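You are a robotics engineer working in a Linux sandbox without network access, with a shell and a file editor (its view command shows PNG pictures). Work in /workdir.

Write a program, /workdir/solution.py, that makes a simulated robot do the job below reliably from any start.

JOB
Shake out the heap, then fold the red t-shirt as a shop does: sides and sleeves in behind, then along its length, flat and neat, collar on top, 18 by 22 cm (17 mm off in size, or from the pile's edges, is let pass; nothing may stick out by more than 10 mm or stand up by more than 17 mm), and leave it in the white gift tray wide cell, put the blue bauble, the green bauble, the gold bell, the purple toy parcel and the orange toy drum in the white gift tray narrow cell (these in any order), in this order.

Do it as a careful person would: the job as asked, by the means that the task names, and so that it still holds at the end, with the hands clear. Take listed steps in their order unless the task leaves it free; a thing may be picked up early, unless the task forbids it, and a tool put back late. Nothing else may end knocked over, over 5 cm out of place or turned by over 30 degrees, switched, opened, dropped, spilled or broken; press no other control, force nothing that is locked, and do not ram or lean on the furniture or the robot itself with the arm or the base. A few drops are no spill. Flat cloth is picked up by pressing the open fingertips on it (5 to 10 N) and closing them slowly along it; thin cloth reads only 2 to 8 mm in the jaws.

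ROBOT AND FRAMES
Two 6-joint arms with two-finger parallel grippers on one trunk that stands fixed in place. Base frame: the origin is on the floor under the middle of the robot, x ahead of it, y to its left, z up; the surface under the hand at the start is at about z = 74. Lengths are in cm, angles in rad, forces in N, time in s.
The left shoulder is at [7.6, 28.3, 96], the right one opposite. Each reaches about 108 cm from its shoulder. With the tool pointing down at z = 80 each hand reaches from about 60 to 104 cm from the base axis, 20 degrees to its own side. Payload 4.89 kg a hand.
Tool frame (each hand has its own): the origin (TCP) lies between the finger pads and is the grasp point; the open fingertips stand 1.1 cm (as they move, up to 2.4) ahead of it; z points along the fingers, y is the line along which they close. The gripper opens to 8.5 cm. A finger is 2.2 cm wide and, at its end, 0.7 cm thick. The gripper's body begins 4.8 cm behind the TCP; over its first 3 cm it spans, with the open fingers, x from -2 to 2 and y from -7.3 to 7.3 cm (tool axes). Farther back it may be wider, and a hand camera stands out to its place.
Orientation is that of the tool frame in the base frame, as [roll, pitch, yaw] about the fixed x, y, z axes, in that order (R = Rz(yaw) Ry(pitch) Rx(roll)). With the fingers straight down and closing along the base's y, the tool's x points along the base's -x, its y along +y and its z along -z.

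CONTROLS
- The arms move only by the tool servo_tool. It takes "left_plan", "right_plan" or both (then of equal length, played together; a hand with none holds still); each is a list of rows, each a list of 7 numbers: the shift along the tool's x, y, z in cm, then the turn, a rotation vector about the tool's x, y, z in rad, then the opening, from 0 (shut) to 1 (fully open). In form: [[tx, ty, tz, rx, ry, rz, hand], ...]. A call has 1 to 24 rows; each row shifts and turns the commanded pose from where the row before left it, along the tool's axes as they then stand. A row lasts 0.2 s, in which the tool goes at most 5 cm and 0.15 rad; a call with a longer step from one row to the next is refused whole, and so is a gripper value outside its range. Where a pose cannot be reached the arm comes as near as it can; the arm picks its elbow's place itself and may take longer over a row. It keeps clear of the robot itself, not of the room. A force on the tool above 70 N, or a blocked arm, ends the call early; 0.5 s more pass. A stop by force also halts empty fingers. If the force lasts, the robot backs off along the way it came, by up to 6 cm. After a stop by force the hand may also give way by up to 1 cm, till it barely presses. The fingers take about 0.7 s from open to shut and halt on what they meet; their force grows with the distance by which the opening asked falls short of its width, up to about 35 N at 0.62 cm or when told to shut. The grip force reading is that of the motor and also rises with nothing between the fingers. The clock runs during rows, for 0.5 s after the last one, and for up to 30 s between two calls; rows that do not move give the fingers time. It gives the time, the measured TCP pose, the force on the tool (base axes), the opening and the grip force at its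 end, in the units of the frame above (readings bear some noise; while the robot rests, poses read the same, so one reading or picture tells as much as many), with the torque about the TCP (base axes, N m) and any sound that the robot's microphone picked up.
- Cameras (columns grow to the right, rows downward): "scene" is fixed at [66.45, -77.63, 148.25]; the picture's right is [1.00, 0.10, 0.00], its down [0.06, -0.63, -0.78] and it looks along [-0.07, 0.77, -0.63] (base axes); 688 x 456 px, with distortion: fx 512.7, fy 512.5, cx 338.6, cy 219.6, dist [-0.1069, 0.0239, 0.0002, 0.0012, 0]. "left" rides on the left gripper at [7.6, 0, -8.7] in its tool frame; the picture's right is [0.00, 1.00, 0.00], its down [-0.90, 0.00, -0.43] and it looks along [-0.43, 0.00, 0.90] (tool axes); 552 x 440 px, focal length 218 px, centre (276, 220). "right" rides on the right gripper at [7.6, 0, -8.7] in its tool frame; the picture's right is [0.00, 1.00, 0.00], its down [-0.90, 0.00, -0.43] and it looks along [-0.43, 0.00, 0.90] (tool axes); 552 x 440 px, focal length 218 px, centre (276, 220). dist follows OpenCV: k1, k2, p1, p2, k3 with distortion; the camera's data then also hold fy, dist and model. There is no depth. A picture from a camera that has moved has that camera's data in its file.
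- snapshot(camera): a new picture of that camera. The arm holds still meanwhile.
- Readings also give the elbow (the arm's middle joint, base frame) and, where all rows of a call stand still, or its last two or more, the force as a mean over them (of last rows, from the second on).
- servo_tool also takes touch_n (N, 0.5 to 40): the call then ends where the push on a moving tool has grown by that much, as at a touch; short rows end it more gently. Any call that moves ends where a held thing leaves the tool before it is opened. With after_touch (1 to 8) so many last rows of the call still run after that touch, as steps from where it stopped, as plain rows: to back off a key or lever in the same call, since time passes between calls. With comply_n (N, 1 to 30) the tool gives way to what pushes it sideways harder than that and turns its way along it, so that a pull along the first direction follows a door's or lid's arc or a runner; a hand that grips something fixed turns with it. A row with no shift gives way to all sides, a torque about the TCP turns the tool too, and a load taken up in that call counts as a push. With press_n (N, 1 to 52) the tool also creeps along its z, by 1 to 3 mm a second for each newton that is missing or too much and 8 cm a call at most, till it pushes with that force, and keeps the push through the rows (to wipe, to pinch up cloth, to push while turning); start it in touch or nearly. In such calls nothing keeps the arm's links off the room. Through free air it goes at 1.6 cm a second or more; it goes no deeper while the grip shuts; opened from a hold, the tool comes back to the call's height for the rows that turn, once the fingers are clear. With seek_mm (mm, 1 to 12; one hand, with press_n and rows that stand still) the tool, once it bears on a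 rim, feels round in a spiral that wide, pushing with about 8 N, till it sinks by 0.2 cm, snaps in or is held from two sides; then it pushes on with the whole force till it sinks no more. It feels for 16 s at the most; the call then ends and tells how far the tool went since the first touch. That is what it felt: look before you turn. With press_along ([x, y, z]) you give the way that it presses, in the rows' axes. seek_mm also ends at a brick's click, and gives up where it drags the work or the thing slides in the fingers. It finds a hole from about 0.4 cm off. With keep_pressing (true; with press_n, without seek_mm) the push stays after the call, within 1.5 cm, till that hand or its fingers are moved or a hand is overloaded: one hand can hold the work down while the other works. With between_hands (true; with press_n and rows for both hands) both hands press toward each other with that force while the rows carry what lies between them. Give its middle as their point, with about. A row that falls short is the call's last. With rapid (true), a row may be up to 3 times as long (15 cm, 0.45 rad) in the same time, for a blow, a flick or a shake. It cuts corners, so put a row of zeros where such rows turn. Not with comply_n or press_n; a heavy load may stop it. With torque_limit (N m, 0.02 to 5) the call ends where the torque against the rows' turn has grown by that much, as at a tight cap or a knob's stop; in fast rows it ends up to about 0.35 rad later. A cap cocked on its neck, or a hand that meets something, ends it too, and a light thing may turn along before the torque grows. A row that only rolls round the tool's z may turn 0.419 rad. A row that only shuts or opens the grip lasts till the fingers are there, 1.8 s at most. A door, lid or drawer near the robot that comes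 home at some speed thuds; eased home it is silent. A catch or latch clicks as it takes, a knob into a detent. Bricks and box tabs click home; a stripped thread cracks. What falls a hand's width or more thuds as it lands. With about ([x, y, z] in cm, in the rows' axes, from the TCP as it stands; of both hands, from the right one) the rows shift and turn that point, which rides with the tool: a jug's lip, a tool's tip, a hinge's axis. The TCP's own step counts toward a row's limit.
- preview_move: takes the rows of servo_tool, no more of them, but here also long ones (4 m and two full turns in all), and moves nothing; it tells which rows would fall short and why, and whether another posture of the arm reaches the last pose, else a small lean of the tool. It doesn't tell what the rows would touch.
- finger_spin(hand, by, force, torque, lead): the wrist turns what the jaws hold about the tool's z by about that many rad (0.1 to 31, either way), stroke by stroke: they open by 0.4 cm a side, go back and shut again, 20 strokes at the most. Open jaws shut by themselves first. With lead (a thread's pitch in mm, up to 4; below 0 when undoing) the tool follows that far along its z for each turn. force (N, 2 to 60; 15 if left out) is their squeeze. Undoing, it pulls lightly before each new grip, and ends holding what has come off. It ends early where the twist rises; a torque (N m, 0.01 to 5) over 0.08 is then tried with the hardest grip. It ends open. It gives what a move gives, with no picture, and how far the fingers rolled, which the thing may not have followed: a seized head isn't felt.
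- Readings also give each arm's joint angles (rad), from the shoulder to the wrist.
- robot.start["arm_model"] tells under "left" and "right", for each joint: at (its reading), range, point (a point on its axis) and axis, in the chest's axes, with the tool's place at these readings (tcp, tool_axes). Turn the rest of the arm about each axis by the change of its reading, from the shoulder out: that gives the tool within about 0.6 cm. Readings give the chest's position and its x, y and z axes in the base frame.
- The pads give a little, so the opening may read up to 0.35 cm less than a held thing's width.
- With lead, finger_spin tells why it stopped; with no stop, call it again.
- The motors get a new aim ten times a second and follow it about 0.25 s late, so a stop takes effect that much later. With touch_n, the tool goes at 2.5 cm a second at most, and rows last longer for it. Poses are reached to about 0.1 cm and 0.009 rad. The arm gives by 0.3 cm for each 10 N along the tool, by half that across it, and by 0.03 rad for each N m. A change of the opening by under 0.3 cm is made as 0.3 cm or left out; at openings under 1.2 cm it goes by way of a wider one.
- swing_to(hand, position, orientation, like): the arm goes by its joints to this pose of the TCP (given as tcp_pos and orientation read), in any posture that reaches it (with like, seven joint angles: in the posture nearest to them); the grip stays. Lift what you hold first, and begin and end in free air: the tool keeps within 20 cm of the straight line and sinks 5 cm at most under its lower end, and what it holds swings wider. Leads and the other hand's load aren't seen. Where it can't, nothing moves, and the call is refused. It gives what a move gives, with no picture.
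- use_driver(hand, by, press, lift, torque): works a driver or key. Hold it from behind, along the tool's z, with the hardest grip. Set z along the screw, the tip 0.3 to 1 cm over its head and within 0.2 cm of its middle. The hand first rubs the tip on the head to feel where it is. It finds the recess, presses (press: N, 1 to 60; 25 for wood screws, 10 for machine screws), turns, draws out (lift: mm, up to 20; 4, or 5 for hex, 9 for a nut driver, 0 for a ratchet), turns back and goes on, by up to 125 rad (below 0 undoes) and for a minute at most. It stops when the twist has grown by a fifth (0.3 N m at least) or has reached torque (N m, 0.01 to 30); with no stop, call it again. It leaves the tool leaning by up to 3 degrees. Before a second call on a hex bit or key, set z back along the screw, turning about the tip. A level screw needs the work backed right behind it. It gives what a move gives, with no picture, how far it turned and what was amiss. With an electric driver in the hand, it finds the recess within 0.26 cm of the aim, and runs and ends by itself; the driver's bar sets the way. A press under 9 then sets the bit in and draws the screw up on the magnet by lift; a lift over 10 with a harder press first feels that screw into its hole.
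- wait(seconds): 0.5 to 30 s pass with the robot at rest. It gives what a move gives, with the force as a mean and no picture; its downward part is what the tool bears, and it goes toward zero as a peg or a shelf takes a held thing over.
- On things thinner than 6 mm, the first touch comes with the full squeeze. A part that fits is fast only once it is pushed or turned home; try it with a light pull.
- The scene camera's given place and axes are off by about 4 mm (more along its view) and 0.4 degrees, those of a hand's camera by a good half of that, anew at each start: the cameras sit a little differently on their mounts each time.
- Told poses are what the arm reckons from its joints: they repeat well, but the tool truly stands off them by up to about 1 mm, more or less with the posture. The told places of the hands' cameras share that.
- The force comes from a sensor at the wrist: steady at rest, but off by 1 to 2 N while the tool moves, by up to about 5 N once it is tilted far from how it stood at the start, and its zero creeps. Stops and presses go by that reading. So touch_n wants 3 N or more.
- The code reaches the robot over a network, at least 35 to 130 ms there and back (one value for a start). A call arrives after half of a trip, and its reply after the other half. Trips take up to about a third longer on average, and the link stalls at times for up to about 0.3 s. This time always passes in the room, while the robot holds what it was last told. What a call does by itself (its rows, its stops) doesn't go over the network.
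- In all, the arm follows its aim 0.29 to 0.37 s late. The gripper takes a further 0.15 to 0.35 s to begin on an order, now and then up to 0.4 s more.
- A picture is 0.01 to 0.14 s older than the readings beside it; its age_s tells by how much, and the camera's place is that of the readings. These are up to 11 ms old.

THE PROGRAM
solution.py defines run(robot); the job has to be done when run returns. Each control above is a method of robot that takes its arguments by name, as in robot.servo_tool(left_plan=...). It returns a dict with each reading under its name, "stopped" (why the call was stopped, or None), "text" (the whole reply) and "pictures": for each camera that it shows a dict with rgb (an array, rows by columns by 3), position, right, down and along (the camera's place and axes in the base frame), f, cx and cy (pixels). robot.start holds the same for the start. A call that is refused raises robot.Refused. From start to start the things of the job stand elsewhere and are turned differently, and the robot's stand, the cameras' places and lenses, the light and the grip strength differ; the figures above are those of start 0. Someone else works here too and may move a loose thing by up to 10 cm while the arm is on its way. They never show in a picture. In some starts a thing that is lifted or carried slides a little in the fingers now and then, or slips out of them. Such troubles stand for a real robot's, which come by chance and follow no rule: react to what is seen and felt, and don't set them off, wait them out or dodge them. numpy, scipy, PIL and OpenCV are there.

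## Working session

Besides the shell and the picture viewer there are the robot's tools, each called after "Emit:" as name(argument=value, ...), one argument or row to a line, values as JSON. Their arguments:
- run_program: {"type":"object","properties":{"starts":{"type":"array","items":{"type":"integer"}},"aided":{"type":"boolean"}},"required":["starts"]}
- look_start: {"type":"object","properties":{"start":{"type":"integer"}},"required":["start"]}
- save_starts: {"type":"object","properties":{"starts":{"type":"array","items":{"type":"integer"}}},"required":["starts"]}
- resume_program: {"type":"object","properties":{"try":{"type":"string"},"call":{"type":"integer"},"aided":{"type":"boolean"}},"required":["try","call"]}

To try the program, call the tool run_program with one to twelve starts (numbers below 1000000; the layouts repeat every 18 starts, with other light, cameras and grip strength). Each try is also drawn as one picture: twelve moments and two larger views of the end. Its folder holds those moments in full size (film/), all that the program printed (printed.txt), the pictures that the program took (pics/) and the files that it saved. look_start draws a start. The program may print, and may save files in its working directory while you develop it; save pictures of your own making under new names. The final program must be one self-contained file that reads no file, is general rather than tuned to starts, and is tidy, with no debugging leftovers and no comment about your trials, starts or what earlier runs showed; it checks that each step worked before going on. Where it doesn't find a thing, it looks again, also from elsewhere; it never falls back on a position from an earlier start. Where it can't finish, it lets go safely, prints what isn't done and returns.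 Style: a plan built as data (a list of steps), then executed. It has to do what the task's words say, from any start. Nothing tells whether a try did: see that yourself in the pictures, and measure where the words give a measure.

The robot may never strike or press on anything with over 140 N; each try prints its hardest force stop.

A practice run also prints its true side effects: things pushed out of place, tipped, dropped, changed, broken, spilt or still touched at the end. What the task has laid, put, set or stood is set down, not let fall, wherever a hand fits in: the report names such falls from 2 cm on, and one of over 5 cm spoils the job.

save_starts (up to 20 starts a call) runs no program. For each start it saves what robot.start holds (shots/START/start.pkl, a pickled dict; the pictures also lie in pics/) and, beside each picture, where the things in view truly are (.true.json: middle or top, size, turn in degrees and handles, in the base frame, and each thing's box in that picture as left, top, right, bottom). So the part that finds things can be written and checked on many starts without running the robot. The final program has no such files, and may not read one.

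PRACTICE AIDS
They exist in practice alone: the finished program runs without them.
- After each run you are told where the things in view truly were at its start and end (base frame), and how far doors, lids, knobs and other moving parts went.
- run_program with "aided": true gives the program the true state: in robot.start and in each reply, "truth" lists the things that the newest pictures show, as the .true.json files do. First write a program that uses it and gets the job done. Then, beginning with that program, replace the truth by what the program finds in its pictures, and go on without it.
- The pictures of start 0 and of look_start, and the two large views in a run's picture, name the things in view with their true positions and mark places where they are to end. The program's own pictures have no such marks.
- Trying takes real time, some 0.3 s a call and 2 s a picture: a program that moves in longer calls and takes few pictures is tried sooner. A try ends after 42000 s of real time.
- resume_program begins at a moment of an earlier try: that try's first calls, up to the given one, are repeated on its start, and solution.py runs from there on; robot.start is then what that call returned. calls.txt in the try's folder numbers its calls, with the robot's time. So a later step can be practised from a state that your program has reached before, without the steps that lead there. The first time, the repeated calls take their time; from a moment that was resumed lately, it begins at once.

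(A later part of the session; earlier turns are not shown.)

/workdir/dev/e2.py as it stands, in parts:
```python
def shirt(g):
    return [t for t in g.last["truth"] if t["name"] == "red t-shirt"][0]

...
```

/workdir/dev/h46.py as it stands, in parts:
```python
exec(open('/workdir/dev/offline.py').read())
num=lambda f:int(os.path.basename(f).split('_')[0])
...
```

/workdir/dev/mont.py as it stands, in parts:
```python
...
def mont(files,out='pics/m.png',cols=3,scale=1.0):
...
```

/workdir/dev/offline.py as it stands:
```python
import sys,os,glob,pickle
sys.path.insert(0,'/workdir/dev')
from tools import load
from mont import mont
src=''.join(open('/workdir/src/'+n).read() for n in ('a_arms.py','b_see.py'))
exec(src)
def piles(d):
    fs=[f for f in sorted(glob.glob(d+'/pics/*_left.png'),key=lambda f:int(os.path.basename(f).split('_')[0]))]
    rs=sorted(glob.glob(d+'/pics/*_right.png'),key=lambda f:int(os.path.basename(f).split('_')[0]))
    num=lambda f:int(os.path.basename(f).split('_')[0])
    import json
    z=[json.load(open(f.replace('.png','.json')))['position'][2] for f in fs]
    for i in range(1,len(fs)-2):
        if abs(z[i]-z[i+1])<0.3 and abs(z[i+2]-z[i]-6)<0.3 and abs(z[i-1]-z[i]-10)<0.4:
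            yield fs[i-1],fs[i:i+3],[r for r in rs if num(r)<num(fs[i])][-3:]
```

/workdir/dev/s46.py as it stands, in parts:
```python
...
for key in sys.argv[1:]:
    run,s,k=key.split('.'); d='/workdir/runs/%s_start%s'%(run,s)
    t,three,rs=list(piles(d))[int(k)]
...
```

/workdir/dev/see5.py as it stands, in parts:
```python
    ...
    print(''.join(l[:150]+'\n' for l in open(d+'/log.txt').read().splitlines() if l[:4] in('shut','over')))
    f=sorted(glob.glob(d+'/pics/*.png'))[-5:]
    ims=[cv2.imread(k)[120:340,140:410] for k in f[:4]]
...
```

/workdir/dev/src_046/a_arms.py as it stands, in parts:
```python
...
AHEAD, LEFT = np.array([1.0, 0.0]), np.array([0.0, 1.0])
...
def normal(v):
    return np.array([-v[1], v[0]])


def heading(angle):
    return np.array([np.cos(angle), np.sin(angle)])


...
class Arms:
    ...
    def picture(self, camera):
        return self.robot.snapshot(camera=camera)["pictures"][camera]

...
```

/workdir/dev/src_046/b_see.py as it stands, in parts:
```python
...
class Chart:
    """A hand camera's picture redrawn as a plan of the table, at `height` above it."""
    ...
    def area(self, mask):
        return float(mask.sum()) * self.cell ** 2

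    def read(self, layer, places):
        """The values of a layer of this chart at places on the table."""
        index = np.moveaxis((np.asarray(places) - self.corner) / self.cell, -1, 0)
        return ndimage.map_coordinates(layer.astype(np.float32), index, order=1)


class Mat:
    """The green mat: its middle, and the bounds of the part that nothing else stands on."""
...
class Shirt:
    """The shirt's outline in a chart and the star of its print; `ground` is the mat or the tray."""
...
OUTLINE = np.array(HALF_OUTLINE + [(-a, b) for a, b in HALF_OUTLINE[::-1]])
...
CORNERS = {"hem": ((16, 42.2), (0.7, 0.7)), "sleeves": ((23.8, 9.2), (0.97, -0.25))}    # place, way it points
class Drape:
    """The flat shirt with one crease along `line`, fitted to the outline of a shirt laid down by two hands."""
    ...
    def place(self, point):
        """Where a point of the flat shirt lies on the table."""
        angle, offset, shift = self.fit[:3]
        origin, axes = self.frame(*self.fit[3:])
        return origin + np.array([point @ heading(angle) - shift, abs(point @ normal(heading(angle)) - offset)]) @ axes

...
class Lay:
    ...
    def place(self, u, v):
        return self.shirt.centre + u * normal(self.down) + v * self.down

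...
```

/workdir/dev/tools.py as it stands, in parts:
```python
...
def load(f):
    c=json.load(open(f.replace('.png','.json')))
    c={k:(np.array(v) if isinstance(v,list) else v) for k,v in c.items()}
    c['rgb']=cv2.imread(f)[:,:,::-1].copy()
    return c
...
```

View /workdir/pics/m.png

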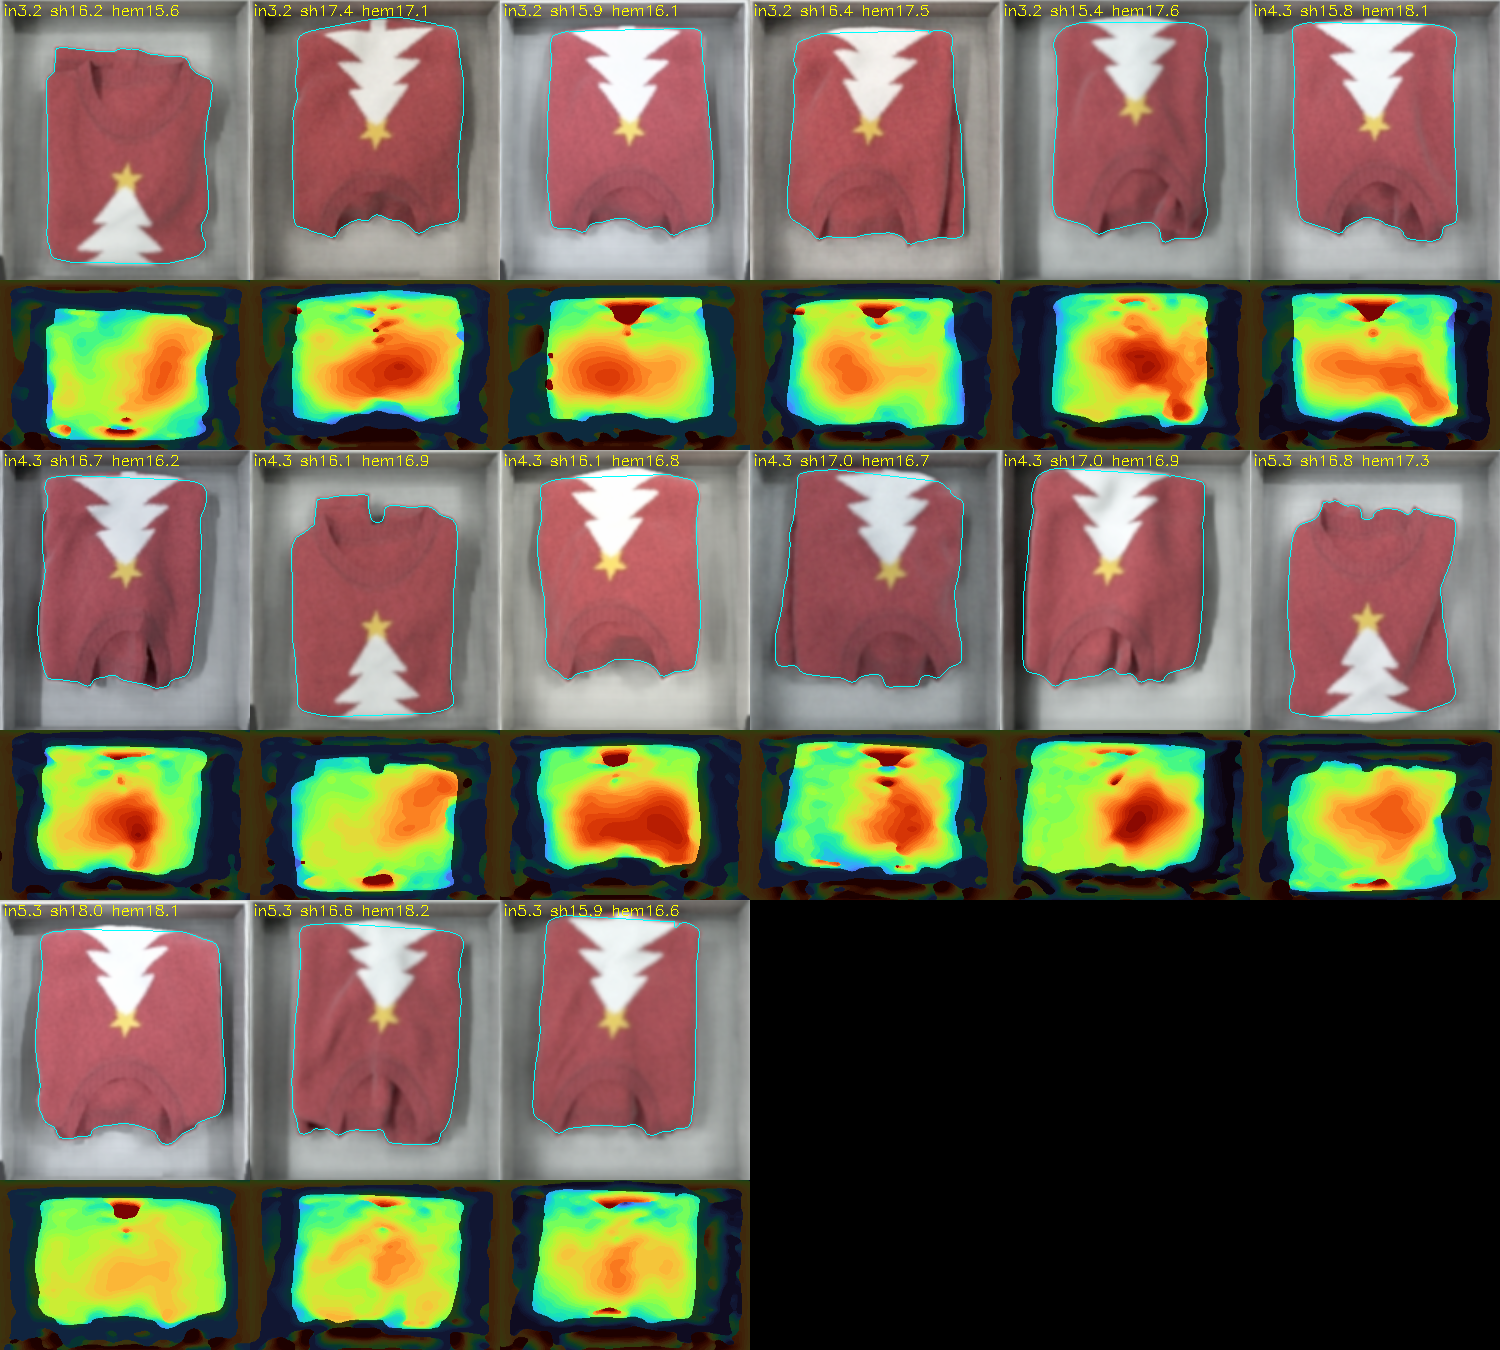

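```bash
cd /workdir && cat > dev/r46.py <<'EOF'
exec(open('/workdir/dev/offline.py').read())
num=lambda f:int(os.path.basename(f).split('_')[0])
ims=[]
for key in sys.argv[1:]:
    run,s,a,b=key.split('.'); d='/workdir/runs/%s_start%s'%(run,s)
    for r in sorted(glob.glob(d+'/pics/*_right.png'),key=num):
        if not int(a)<=num(r)<=int(b): continue
        P=load(r)
        if not 122<P['position'][2]<130: continue
        c=Chart(P,P['position'][:2]+(0,2),(30,32),cell=0.47)
        if c.area(c.red&c.seen)<150: continue
        im=c.rgb[...,::-1]; im=np.clip(im*(170/np.median(im[c.red][:,2])),0,255).astype(np.uint8).copy()
        cv2.putText(im,'%s %d'%(s[-2:],num(r)),(3,12),0,0.4,(0,255,255),1); ims.append(im)
mont(ims,'/workdir/pics/m.png',cols=11)
EOF
python3 dev/r46.py 046.1011.120.792 046.1016.100.937 046.1017.120.290 046.1018.90.249 046.1014.390.626
```

```text
(no output)
```

View /workdir/pics/m.png

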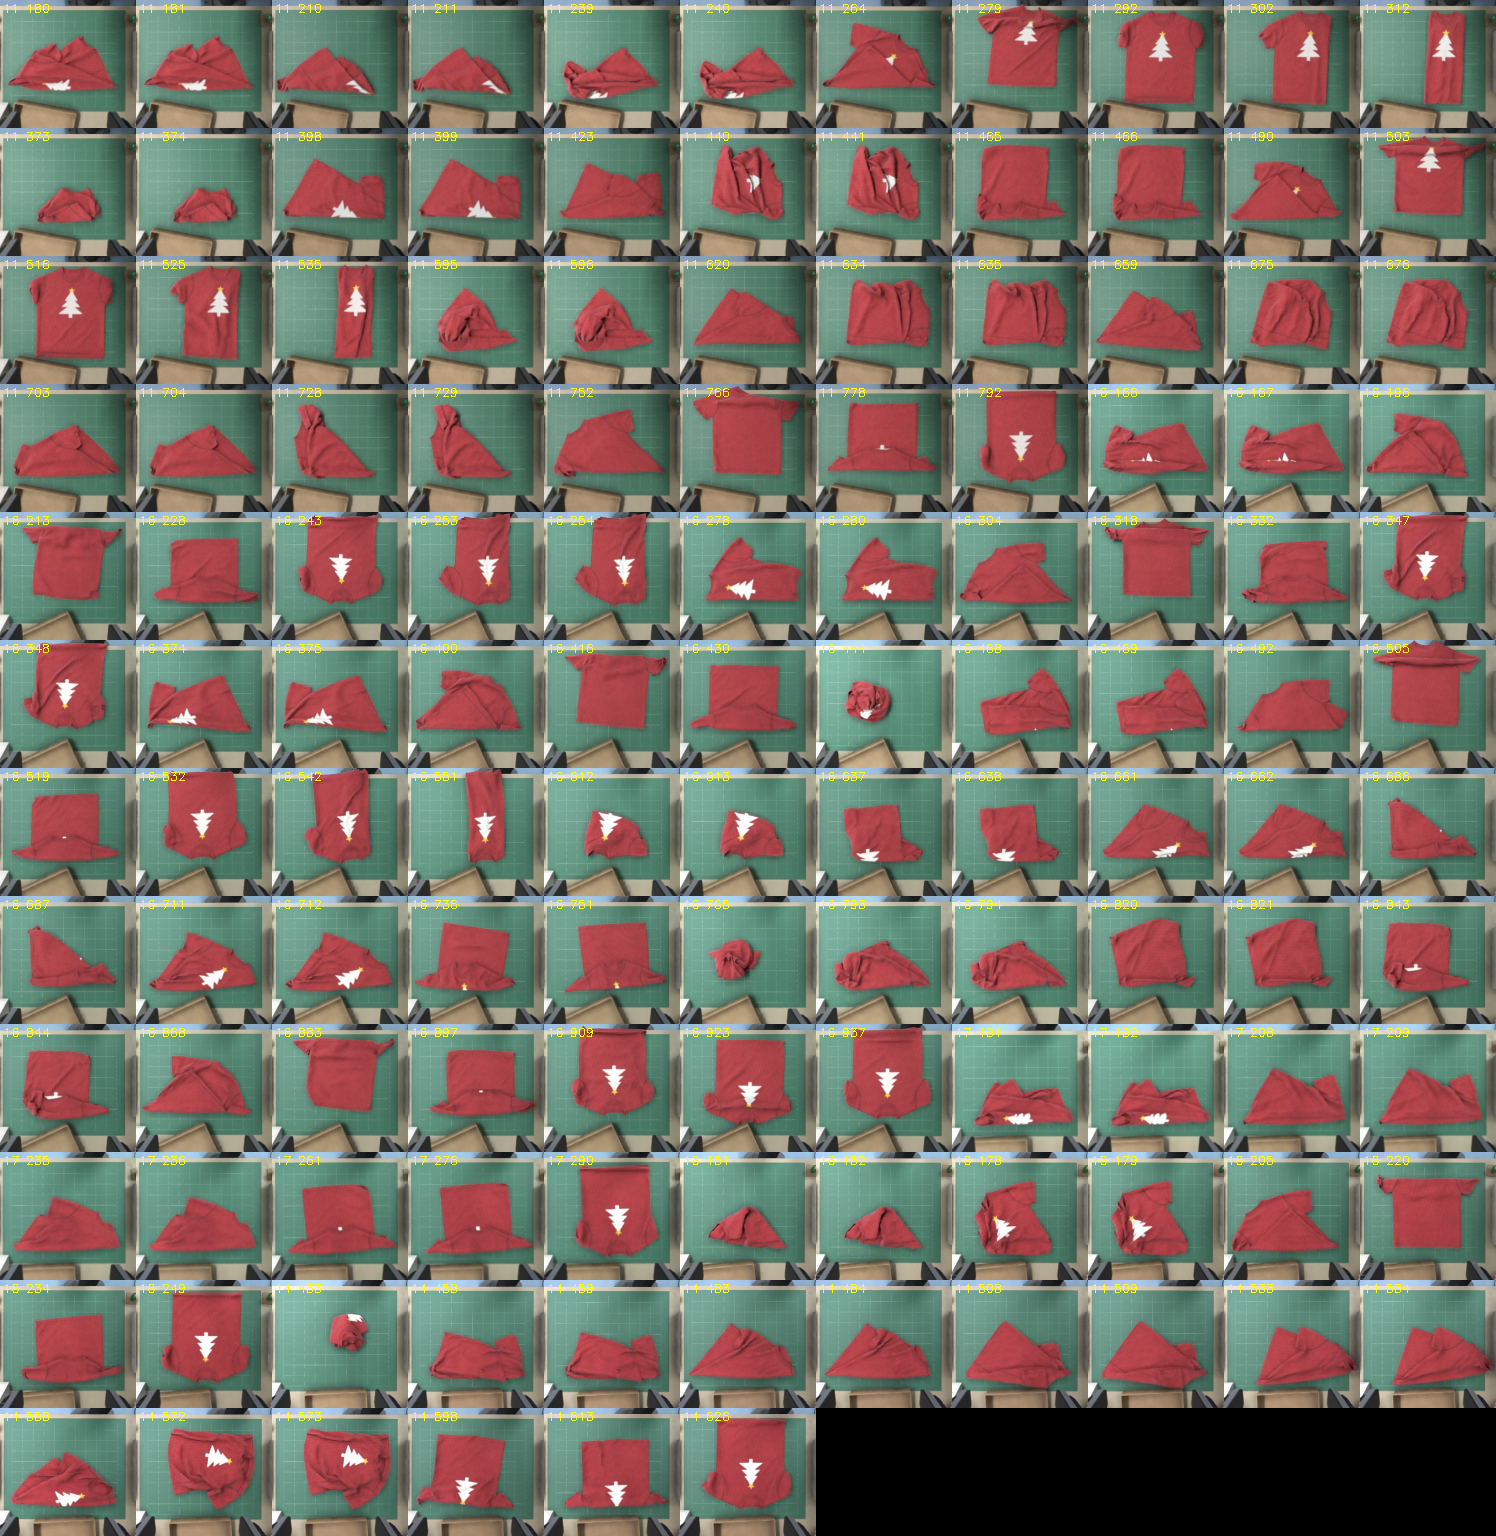

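```bash
cd /workdir && cat > dev/d46.py <<'EOF'
exec(open('/workdir/dev/offline.py').read())
import json
num=lambda f:int(os.path.basename(f).split('_')[0])
out=[]
for d in sorted(glob.glob('/workdir/runs/'+sys.argv[1])):
    fs=sorted([f for f in glob.glob(d+'/pics/*.png') if 'scene' not in f and num(f)>0],key=num)
    pos=[json.load(open(f.replace('.png','.json')))['position'] for f in fs]
    mats=[f for f,p in zip(fs,pos) if p[2]>128.5 and 'right' in f]
    P=load(mats[-1]); mat=Mat(Chart(P,P['position'][:2]+(6,0),(45,60),height=0))
    for i,f in enumerate(fs[:-1]):
        c=json.load(open(f.replace('.png','.json')))
        if 'left' in f and abs(c['right'][0])>0.9 and abs(pos[i][0]-mat.near-18)<0.7 and pos[i][1]<mat.left+6:
            P=load(fs[i+1]); middle=np.array([mat.near+24,mat.centre[1]])
            try: shirt=Shirt(Chart(P,middle,(34,42)),mat)
            except Trouble: continue
            depth=35; spare=np.clip((mat.far-mat.near-depth)/2,-2.5,3); low=np.clip(56-depth/2,mat.near+spare,max(mat.near+spare,mat.far-depth-1)); end=low+depth-3
            dr=Drape(shirt,np.array([end+1.5,mat.centre[1]]),-AHEAD)
            out.append((d[-2:],num(fs[i+1]),dr))
pickle.dump([(a,b,dr.__dict__|{'shirt':None},dr.shirt.chart.rgb.astype(np.uint8),dr.shirt.chart.corner,dr.shirt.mask) for a,b,dr in out],open('/tmp/drapes.pkl','wb'))
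print(len(out))
EOF
time python3 dev/d46.py '046_*'
cat > dev/d46v.py <<'EOF'
exec(open('/workdir/dev/offline.py').read())
ims=[]
for a,b,dd,rgb,corner,mask in pickle.load(open('/tmp/drapes.pkl','rb')):
    d=Drape.__new__(Drape); d.__dict__=dd
    if d.match<float(sys.argv[1]) or d.match>=float(sys.argv[2]): continue
    im=rgb[...,::-1]; im=np.clip(im*(170/np.median(im[mask][:,2])),0,255).astype(np.uint8).copy()
    px=lambda p:tuple(int(v) for v in ((d.place(p)-corner)/0.2)[::-1])
    P=np.array([px(p+(q-p)*t) for p,q in zip(OUTLINE,np.roll(OUTLINE,-1,0)) for t in np.linspace(0,1,10)])
    cv2.polylines(im,[P],True,(0,255,255),1)
    across=normal(heading(d.fit[0]))
    for kind,col in (('hem',(255,128,0)),('sleeves',(0,255,0))):
        for side in (1,-1):
            c,w=np.array(CORNERS[kind])*(side,1); p=c-2.5*w
            depth=p@across-d.fit[1]; gap=-cv2.pointPolygonTest(OUTLINE.astype(np.float32),tuple(map(float,p-2*depth*across)),True)
            cv2.circle(im,px(p),6,col,-1); cv2.putText(im,'%.0f'%gap if abs(depth)>4 else '',(px(p)[0]+5,px(p)[1]-8),0,0.8,col,2)
    im=cv2.resize(im[50:-40,40:-40],None,fx=0.5,fy=0.5,interpolation=cv2.INTER_AREA)
    cv2.putText(im,'%s %d %.2f'%(a,b,d.match),(3,122),0,0.4,(255,255,255),1); ims.append(im)
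mont(ims,'/workdir/pics/m.png',cols=9); print(len(ims))
EOF
python3 dev/d46v.py 0 1
```

```text
80
80
real	1m21.211s
user	1m20.549s
sys	0m0.848s
```

View /workdir/pics/m.png

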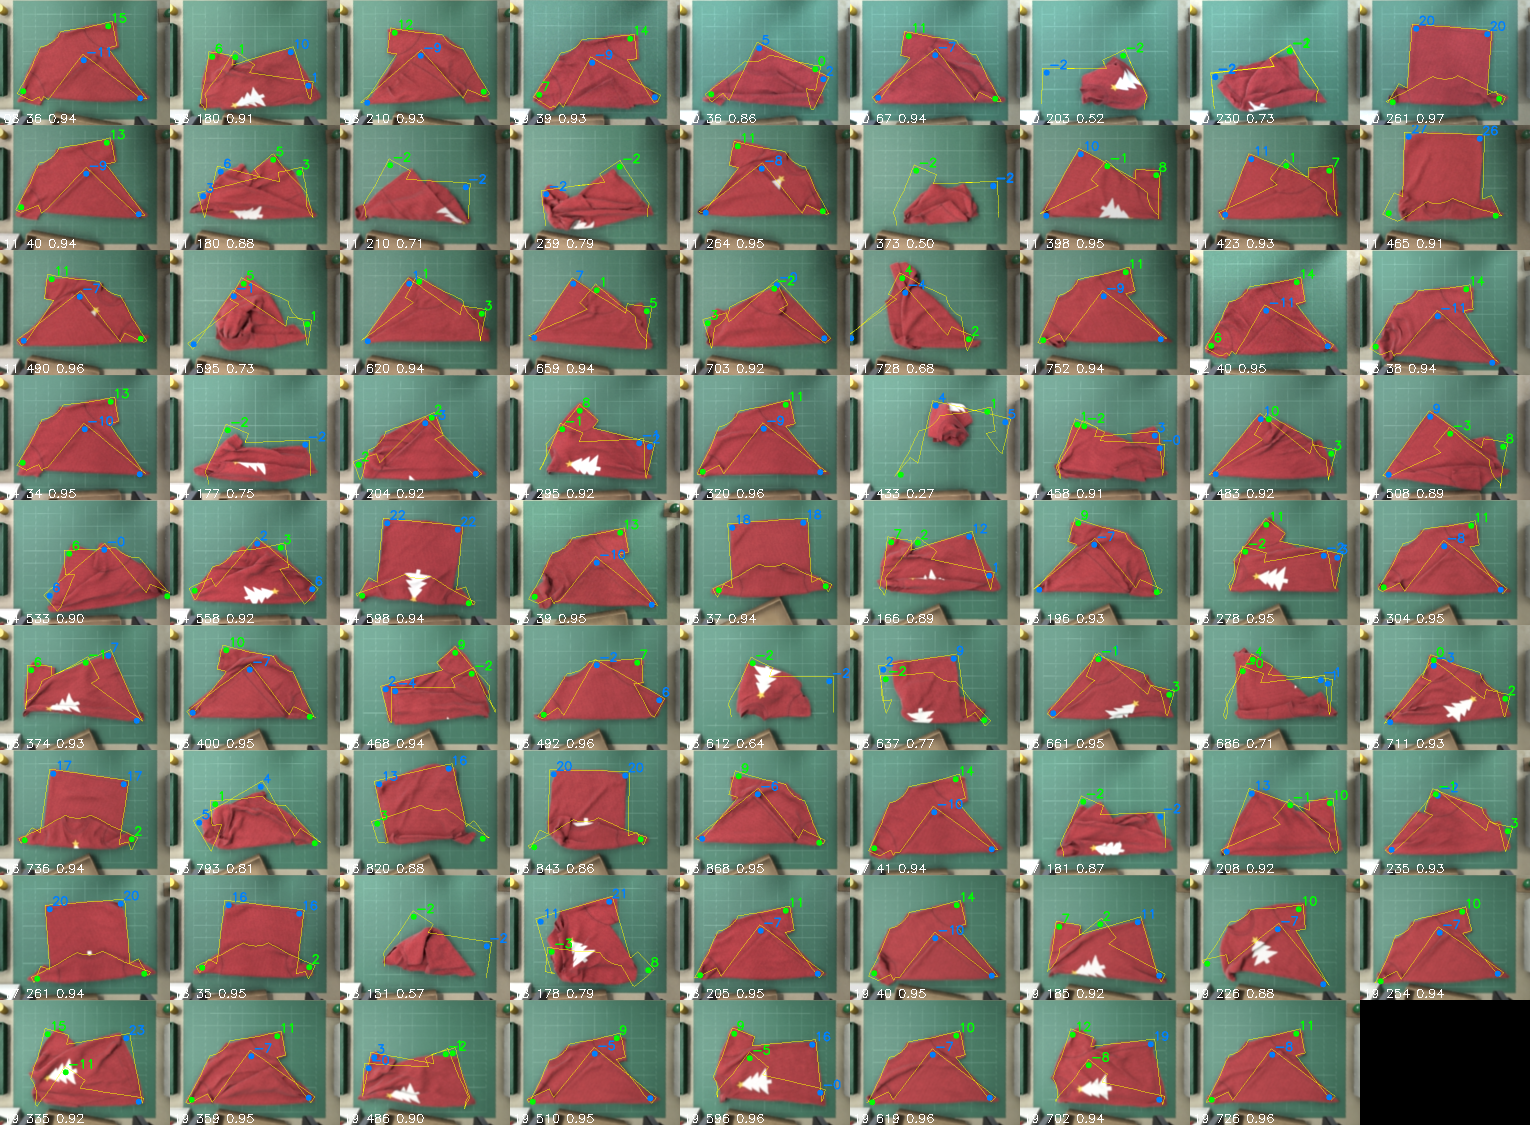

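```bash
cd /workdir && cat > dev/t46.py <<'EOF'
exec(open('/workdir/dev/offline.py').read())
num=lambda f:int(os.path.basename(f).split('_')[0])
ims=[]
for key in sys.argv[2:]:
    run,s,t=key.split('.'); d='/workdir/runs/%s_start%s'%(run,s)
    times=[float(l.split()[1]) for l in open(d+'/calls.txt') if 'snapshot' in l]
    fs=sorted([f for f in glob.glob(d+'/pics/*.png') if num(f)>0],key=num)
    sel=[f for f,u in zip(fs,times) if u<=float(t)+0.6 and 'right' in f]
    sel=[f for f,g in zip(sel,[None]+sel) if g is None or num(f)-num(g)>2][-int(sys.argv[1]):]
    for r in sel:
        P=load(r); c=Chart(P,P['position'][:2]+(-1,2),(29,30),cell=0.2)
        im=c.rgb[...,::-1]; im=np.clip(im*(170/np.median(im[c.red][:,2])),0,255).astype(np.uint8).copy()
        cv2.putText(im,'%s %d'%(key,num(r)),(3,12),0,0.45,(0,255,255),1); ims.append(im)
mont(ims,'/workdir/pics/m.png',cols=6,scale=0.85)
EOF
python3 dev/t46.py 3 046.1014.517 046.1016.484 046.1019.612 046.1019.1212 046.1019.1448 046.1014.1338; awk '$2>1444 && $2<1456' runs/046_start1019/calls.txt
```

```text
609 1444.3 s servo_tool
610 1447.2 s servo_tool
611 1447.3 s snapshot
612 1447.7 s preview_move
613 1450.8 s servo_tool
614 1452.2 s servo_tool
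615 1455.2 s servo_tool
616 1455.3 s snapshot
617 1455.4 s preview_move
```

View /workdir/pics/m.png

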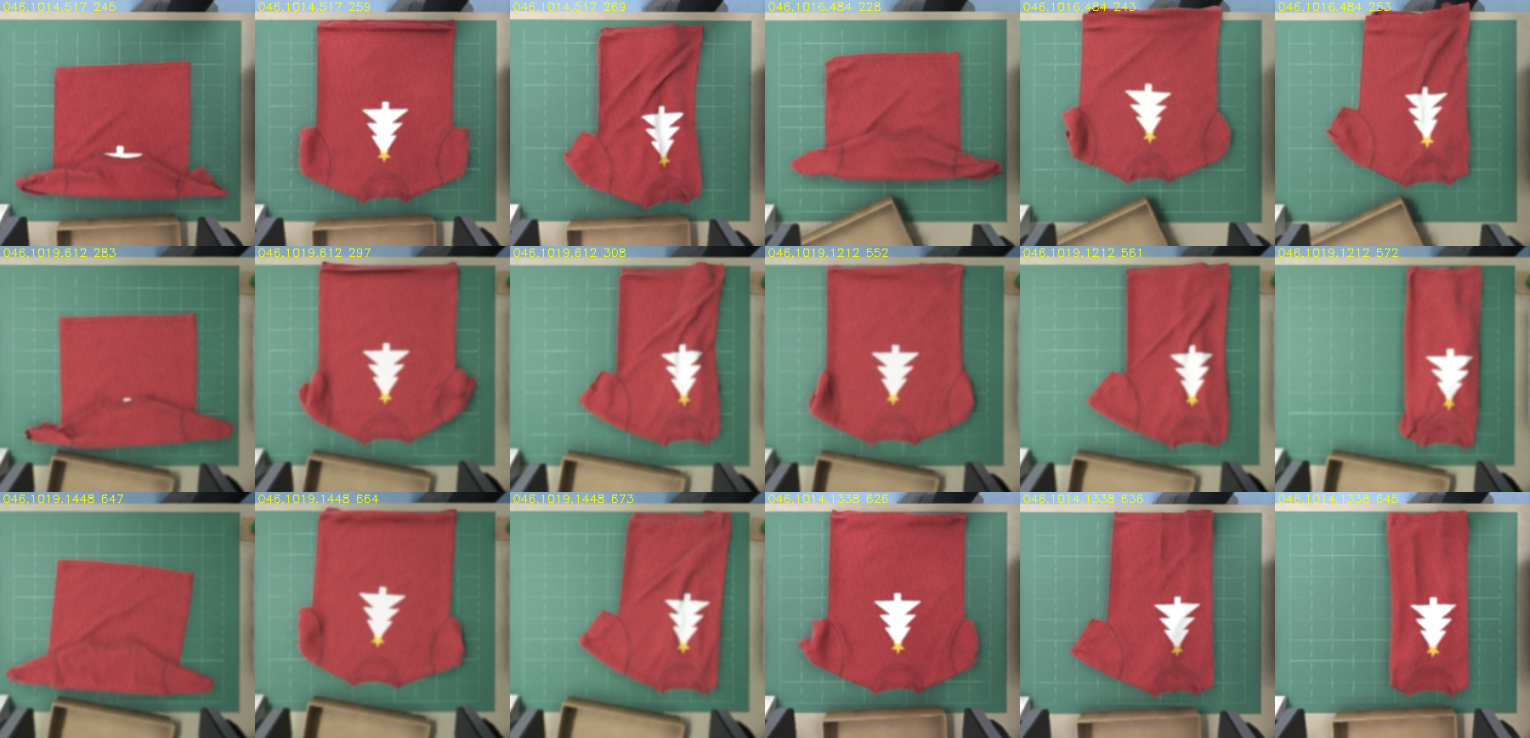

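```bash
cd /workdir && cat > solution.py <<'EOF'
import time
def run(robot):
    a=time.strftime("%H:%M:%S"); robot.wait(seconds=3); print(a, time.strftime("%H:%M:%S"))
EOF
```

```text
(no output)
```

Emit:
resume_program(
  try="046_start1008",
  call=2,
)

```text
start 1008: the program ran to its end; ended at 7 s after 1 calls; force stops 0; side effects: none; picture: runs/047_start1008/film.png
truly, at the start (base frame, cm): white gift tray wide cell top [56.0, 23.6, 74.4], turned -90.0 degrees; red t-shirt middle [50.0, -19.2, 77.6], its own corners (two of the hem, then the upper outer ends) [[43.8, -19.6, 74.1], [49.0, -19.1, 74.1], [53.7, -28.8, 74.1], [45.5, -12.3, 74.1]], the middle of its top edge [56.6, -20.7, 75.0], 18% lying open; blue bauble middle [37.0, 11.4, 76.5], turned -86.0 degrees; white gift tray narrow cell top [56.0, 8.6, 74.4], turned -90.0 degrees; green bauble middle [37.4, 5.4, 76.5], turned -86.0 degrees; gold bell middle [36.7, 17.4, 75.9], turned -86.0 degrees; purple toy parcel middle [36.3, 23.4, 75.8], turned -80.0 degrees; orange toy drum middle [35.9, 29.4, 75.7], turned -86.0 degrees; shirt carton middle [86.9, -27.2, 76.5], turned -101.0 degrees; white gift tray middle [56.0, 20.5, 76.0], turned -90.0 degrees
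truly, at the end (base frame, cm): white gift tray wide cell top [56.0, 23.6, 74.4], turned -90.0 degrees; red t-shirt middle [50.0, -19.2, 77.6], its own corners (two of the hem, then the upper outer ends) [[43.8, -19.6, 74.1], [49.0, -19.1, 74.1], [53.7, -28.8, 74.1], [45.5, -12.3, 74.1]], the middle of its top edge [56.6, -20.7, 75.0], 18% lying open; blue bauble middle [37.0, 11.4, 76.5], turned -86.0 degrees; white gift tray narrow cell top [56.0, 8.6, 74.4], turned -90.0 degrees; green bauble middle [37.4, 5.4, 76.5], turned -86.0 degrees; gold bell middle [36.7, 17.4, 75.9], turned -86.0 degrees; purple toy parcel middle [36.3, 23.4, 75.8], turned -80.0 degrees; orange toy drum middle [35.9, 29.4, 75.7], turned -86.0 degrees; white gift tray middle [56.0, 20.5, 76.0], turned -90.0 degrees; trimmings card middle [36.7, 17.4, 74.4], turned -86.0 degrees
20:04:25 20:04:28
```

Emit:
resume_program(
  try="046_start1009",
  call=2,
)

```text
start 1009: the program ran to its end; ended at 6 s after 1 calls; force stops 0; side effects: none; picture: runs/048_start1009/film.png
truly, at the start (base frame, cm): white gift tray wide cell top [56.0, 18.6, 74.4], turned -90.0 degrees; red t-shirt middle [49.0, -25.9, 77.6], its own corners (two of the hem, then the upper outer ends) [[55.2, -25.4, 74.1], [49.9, -25.9, 74.1], [45.3, -16.2, 74.1], [53.4, -32.7, 74.1]], the middle of its top edge [42.4, -24.4, 75.0], 18% lying open; blue bauble middle [35.7, 10.2, 76.5], turned -87.0 degrees; white gift tray narrow cell top [56.0, 3.6, 74.4], turned -90.0 degrees; green bauble middle [36.0, 4.2, 76.5], turned -87.0 degrees; gold bell middle [35.3, 16.1, 75.9], turned -87.0 degrees; purple toy parcel middle [34.9, 22.1, 75.8], turned -81.0 degrees; orange toy drum middle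 [34.6, 28.1, 75.7], turned -87.0 degrees; white gift tray middle [56.0, 15.5, 76.0], turned -90.0 degrees; trimmings card middle [35.3, 16.1, 74.4], turned -87.0 degrees
truly, at the end (base frame, cm): white gift tray wide cell top [56.0, 18.6, 74.4], turned -90.0 degrees; red t-shirt middle [49.0, -25.9, 77.6], its own corners (two of the hem, then the upper outer ends) [[55.2, -25.4, 74.1], [49.9, -25.9, 74.1], [45.3, -16.2, 74.1], [53.4, -32.7, 74.1]], the middle of its top edge [42.4, -24.4, 75.0], 18% lying open; blue bauble middle [35.7, 10.2, 76.5], turned -87.0 degrees; white gift tray narrow cell top [56.0, 3.6, 74.4], turned -90.0 degrees; green bauble middle [36.0, 4.2, 76.5], turned -87.0 degrees; gold bell middle [35.3, 16.1, 75.9], turned -87.0 degrees; purple toy parcel middle [34.9, 22.1, 75.8], turned -81.0 degrees; orange toy drum middle [34.6, 28.1, 75.7], turned -87.0 degrees; white gift tray middle [56.0, 15.5, 76.0], turned -90.0 degrees; trimmings card middle [35.3, 16.1, 74.4], turned -87.0 degrees
20:05:00 20:05:02
```

```bash
cd /workdir; cp dev/solution_046.py solution.py
```

```text
(no output)
```

```bash
cd /workdir && ls && wc -l src/*.py solution.py && cat dev/final.sh dev/xb.sh && ls dev
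```

```text
dev
pics
runs
shots
solution.py
src
start0
   218 src/a_arms.py
   439 src/b_see.py
   441 src/c_cloth.py
   209 src/d_trinkets.py
    19 src/dbg.py
     3 src/p_full.py
    21 src/p_trink.py
    29 src/x_batch.py
    17 src/x_cycles.py
    44 src/x_hang.py
   122 src/x_last.py
    28 src/x_prev.py
    87 src/x_side.py
    16 src/x_top.py
    31 src/x_u.py
    60 src/z_main.py
  1307 solution.py
  3091 total
cd /workdir/src; cat a_arms.py b_see.py c_cloth.py d_trinkets.py z_main.py | grep -v '#D$' > ../solution.py; python3 -c "import ast;ast.parse(open('/workdir/solution.py').read())"; wc ../solution.py
# usage: xb.sh "python dict of variant" [x file]
cd /workdir/src; (cat a_arms.py b_see.py c_cloth.py d_trinkets.py z_main.py dbg.py; sed "s/^X.update(VARIANT)/VARIANT = $1; X.update(VARIANT)/" ${2:-x_last.py}) > ../solution.py; python3 -c "import ast;ast.parse(open('/workdir/solution.py').read())"
T.py
base.py
build.sh
cols.py
common.py
d46.py
d46v.py
drum.py
drum2.py
e1.py
e10.py
e11.py
e12.py
e13.py
e14.py
e2.py
e3.py
e4.py
e5.py
e6.py
e7.py
e8.py
e9.py
fake.py
final.sh
h46.py
height.py
hem.py
hem2.py
last.sh
lg.sh
lint.py
mont.py
offline.py
ov.py
p46.py
pile.py
pile2.py
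piles.py
r46.py
reg.py
rel.py
replay.py
rim.py
s46.py
see5.py
seq.py
sl.sh
sleeves.py
solution_046.py
spans.py
src_018
src_026
src_040
src_041
src_042
src_043
src_044
src_046
strips.py
sub.py
t46.py
tab.py
tab2.py
tools.py
tvis.py
tvis2.py
tvis3.py
which.py
xb.sh
xl.sh
z42.py
```

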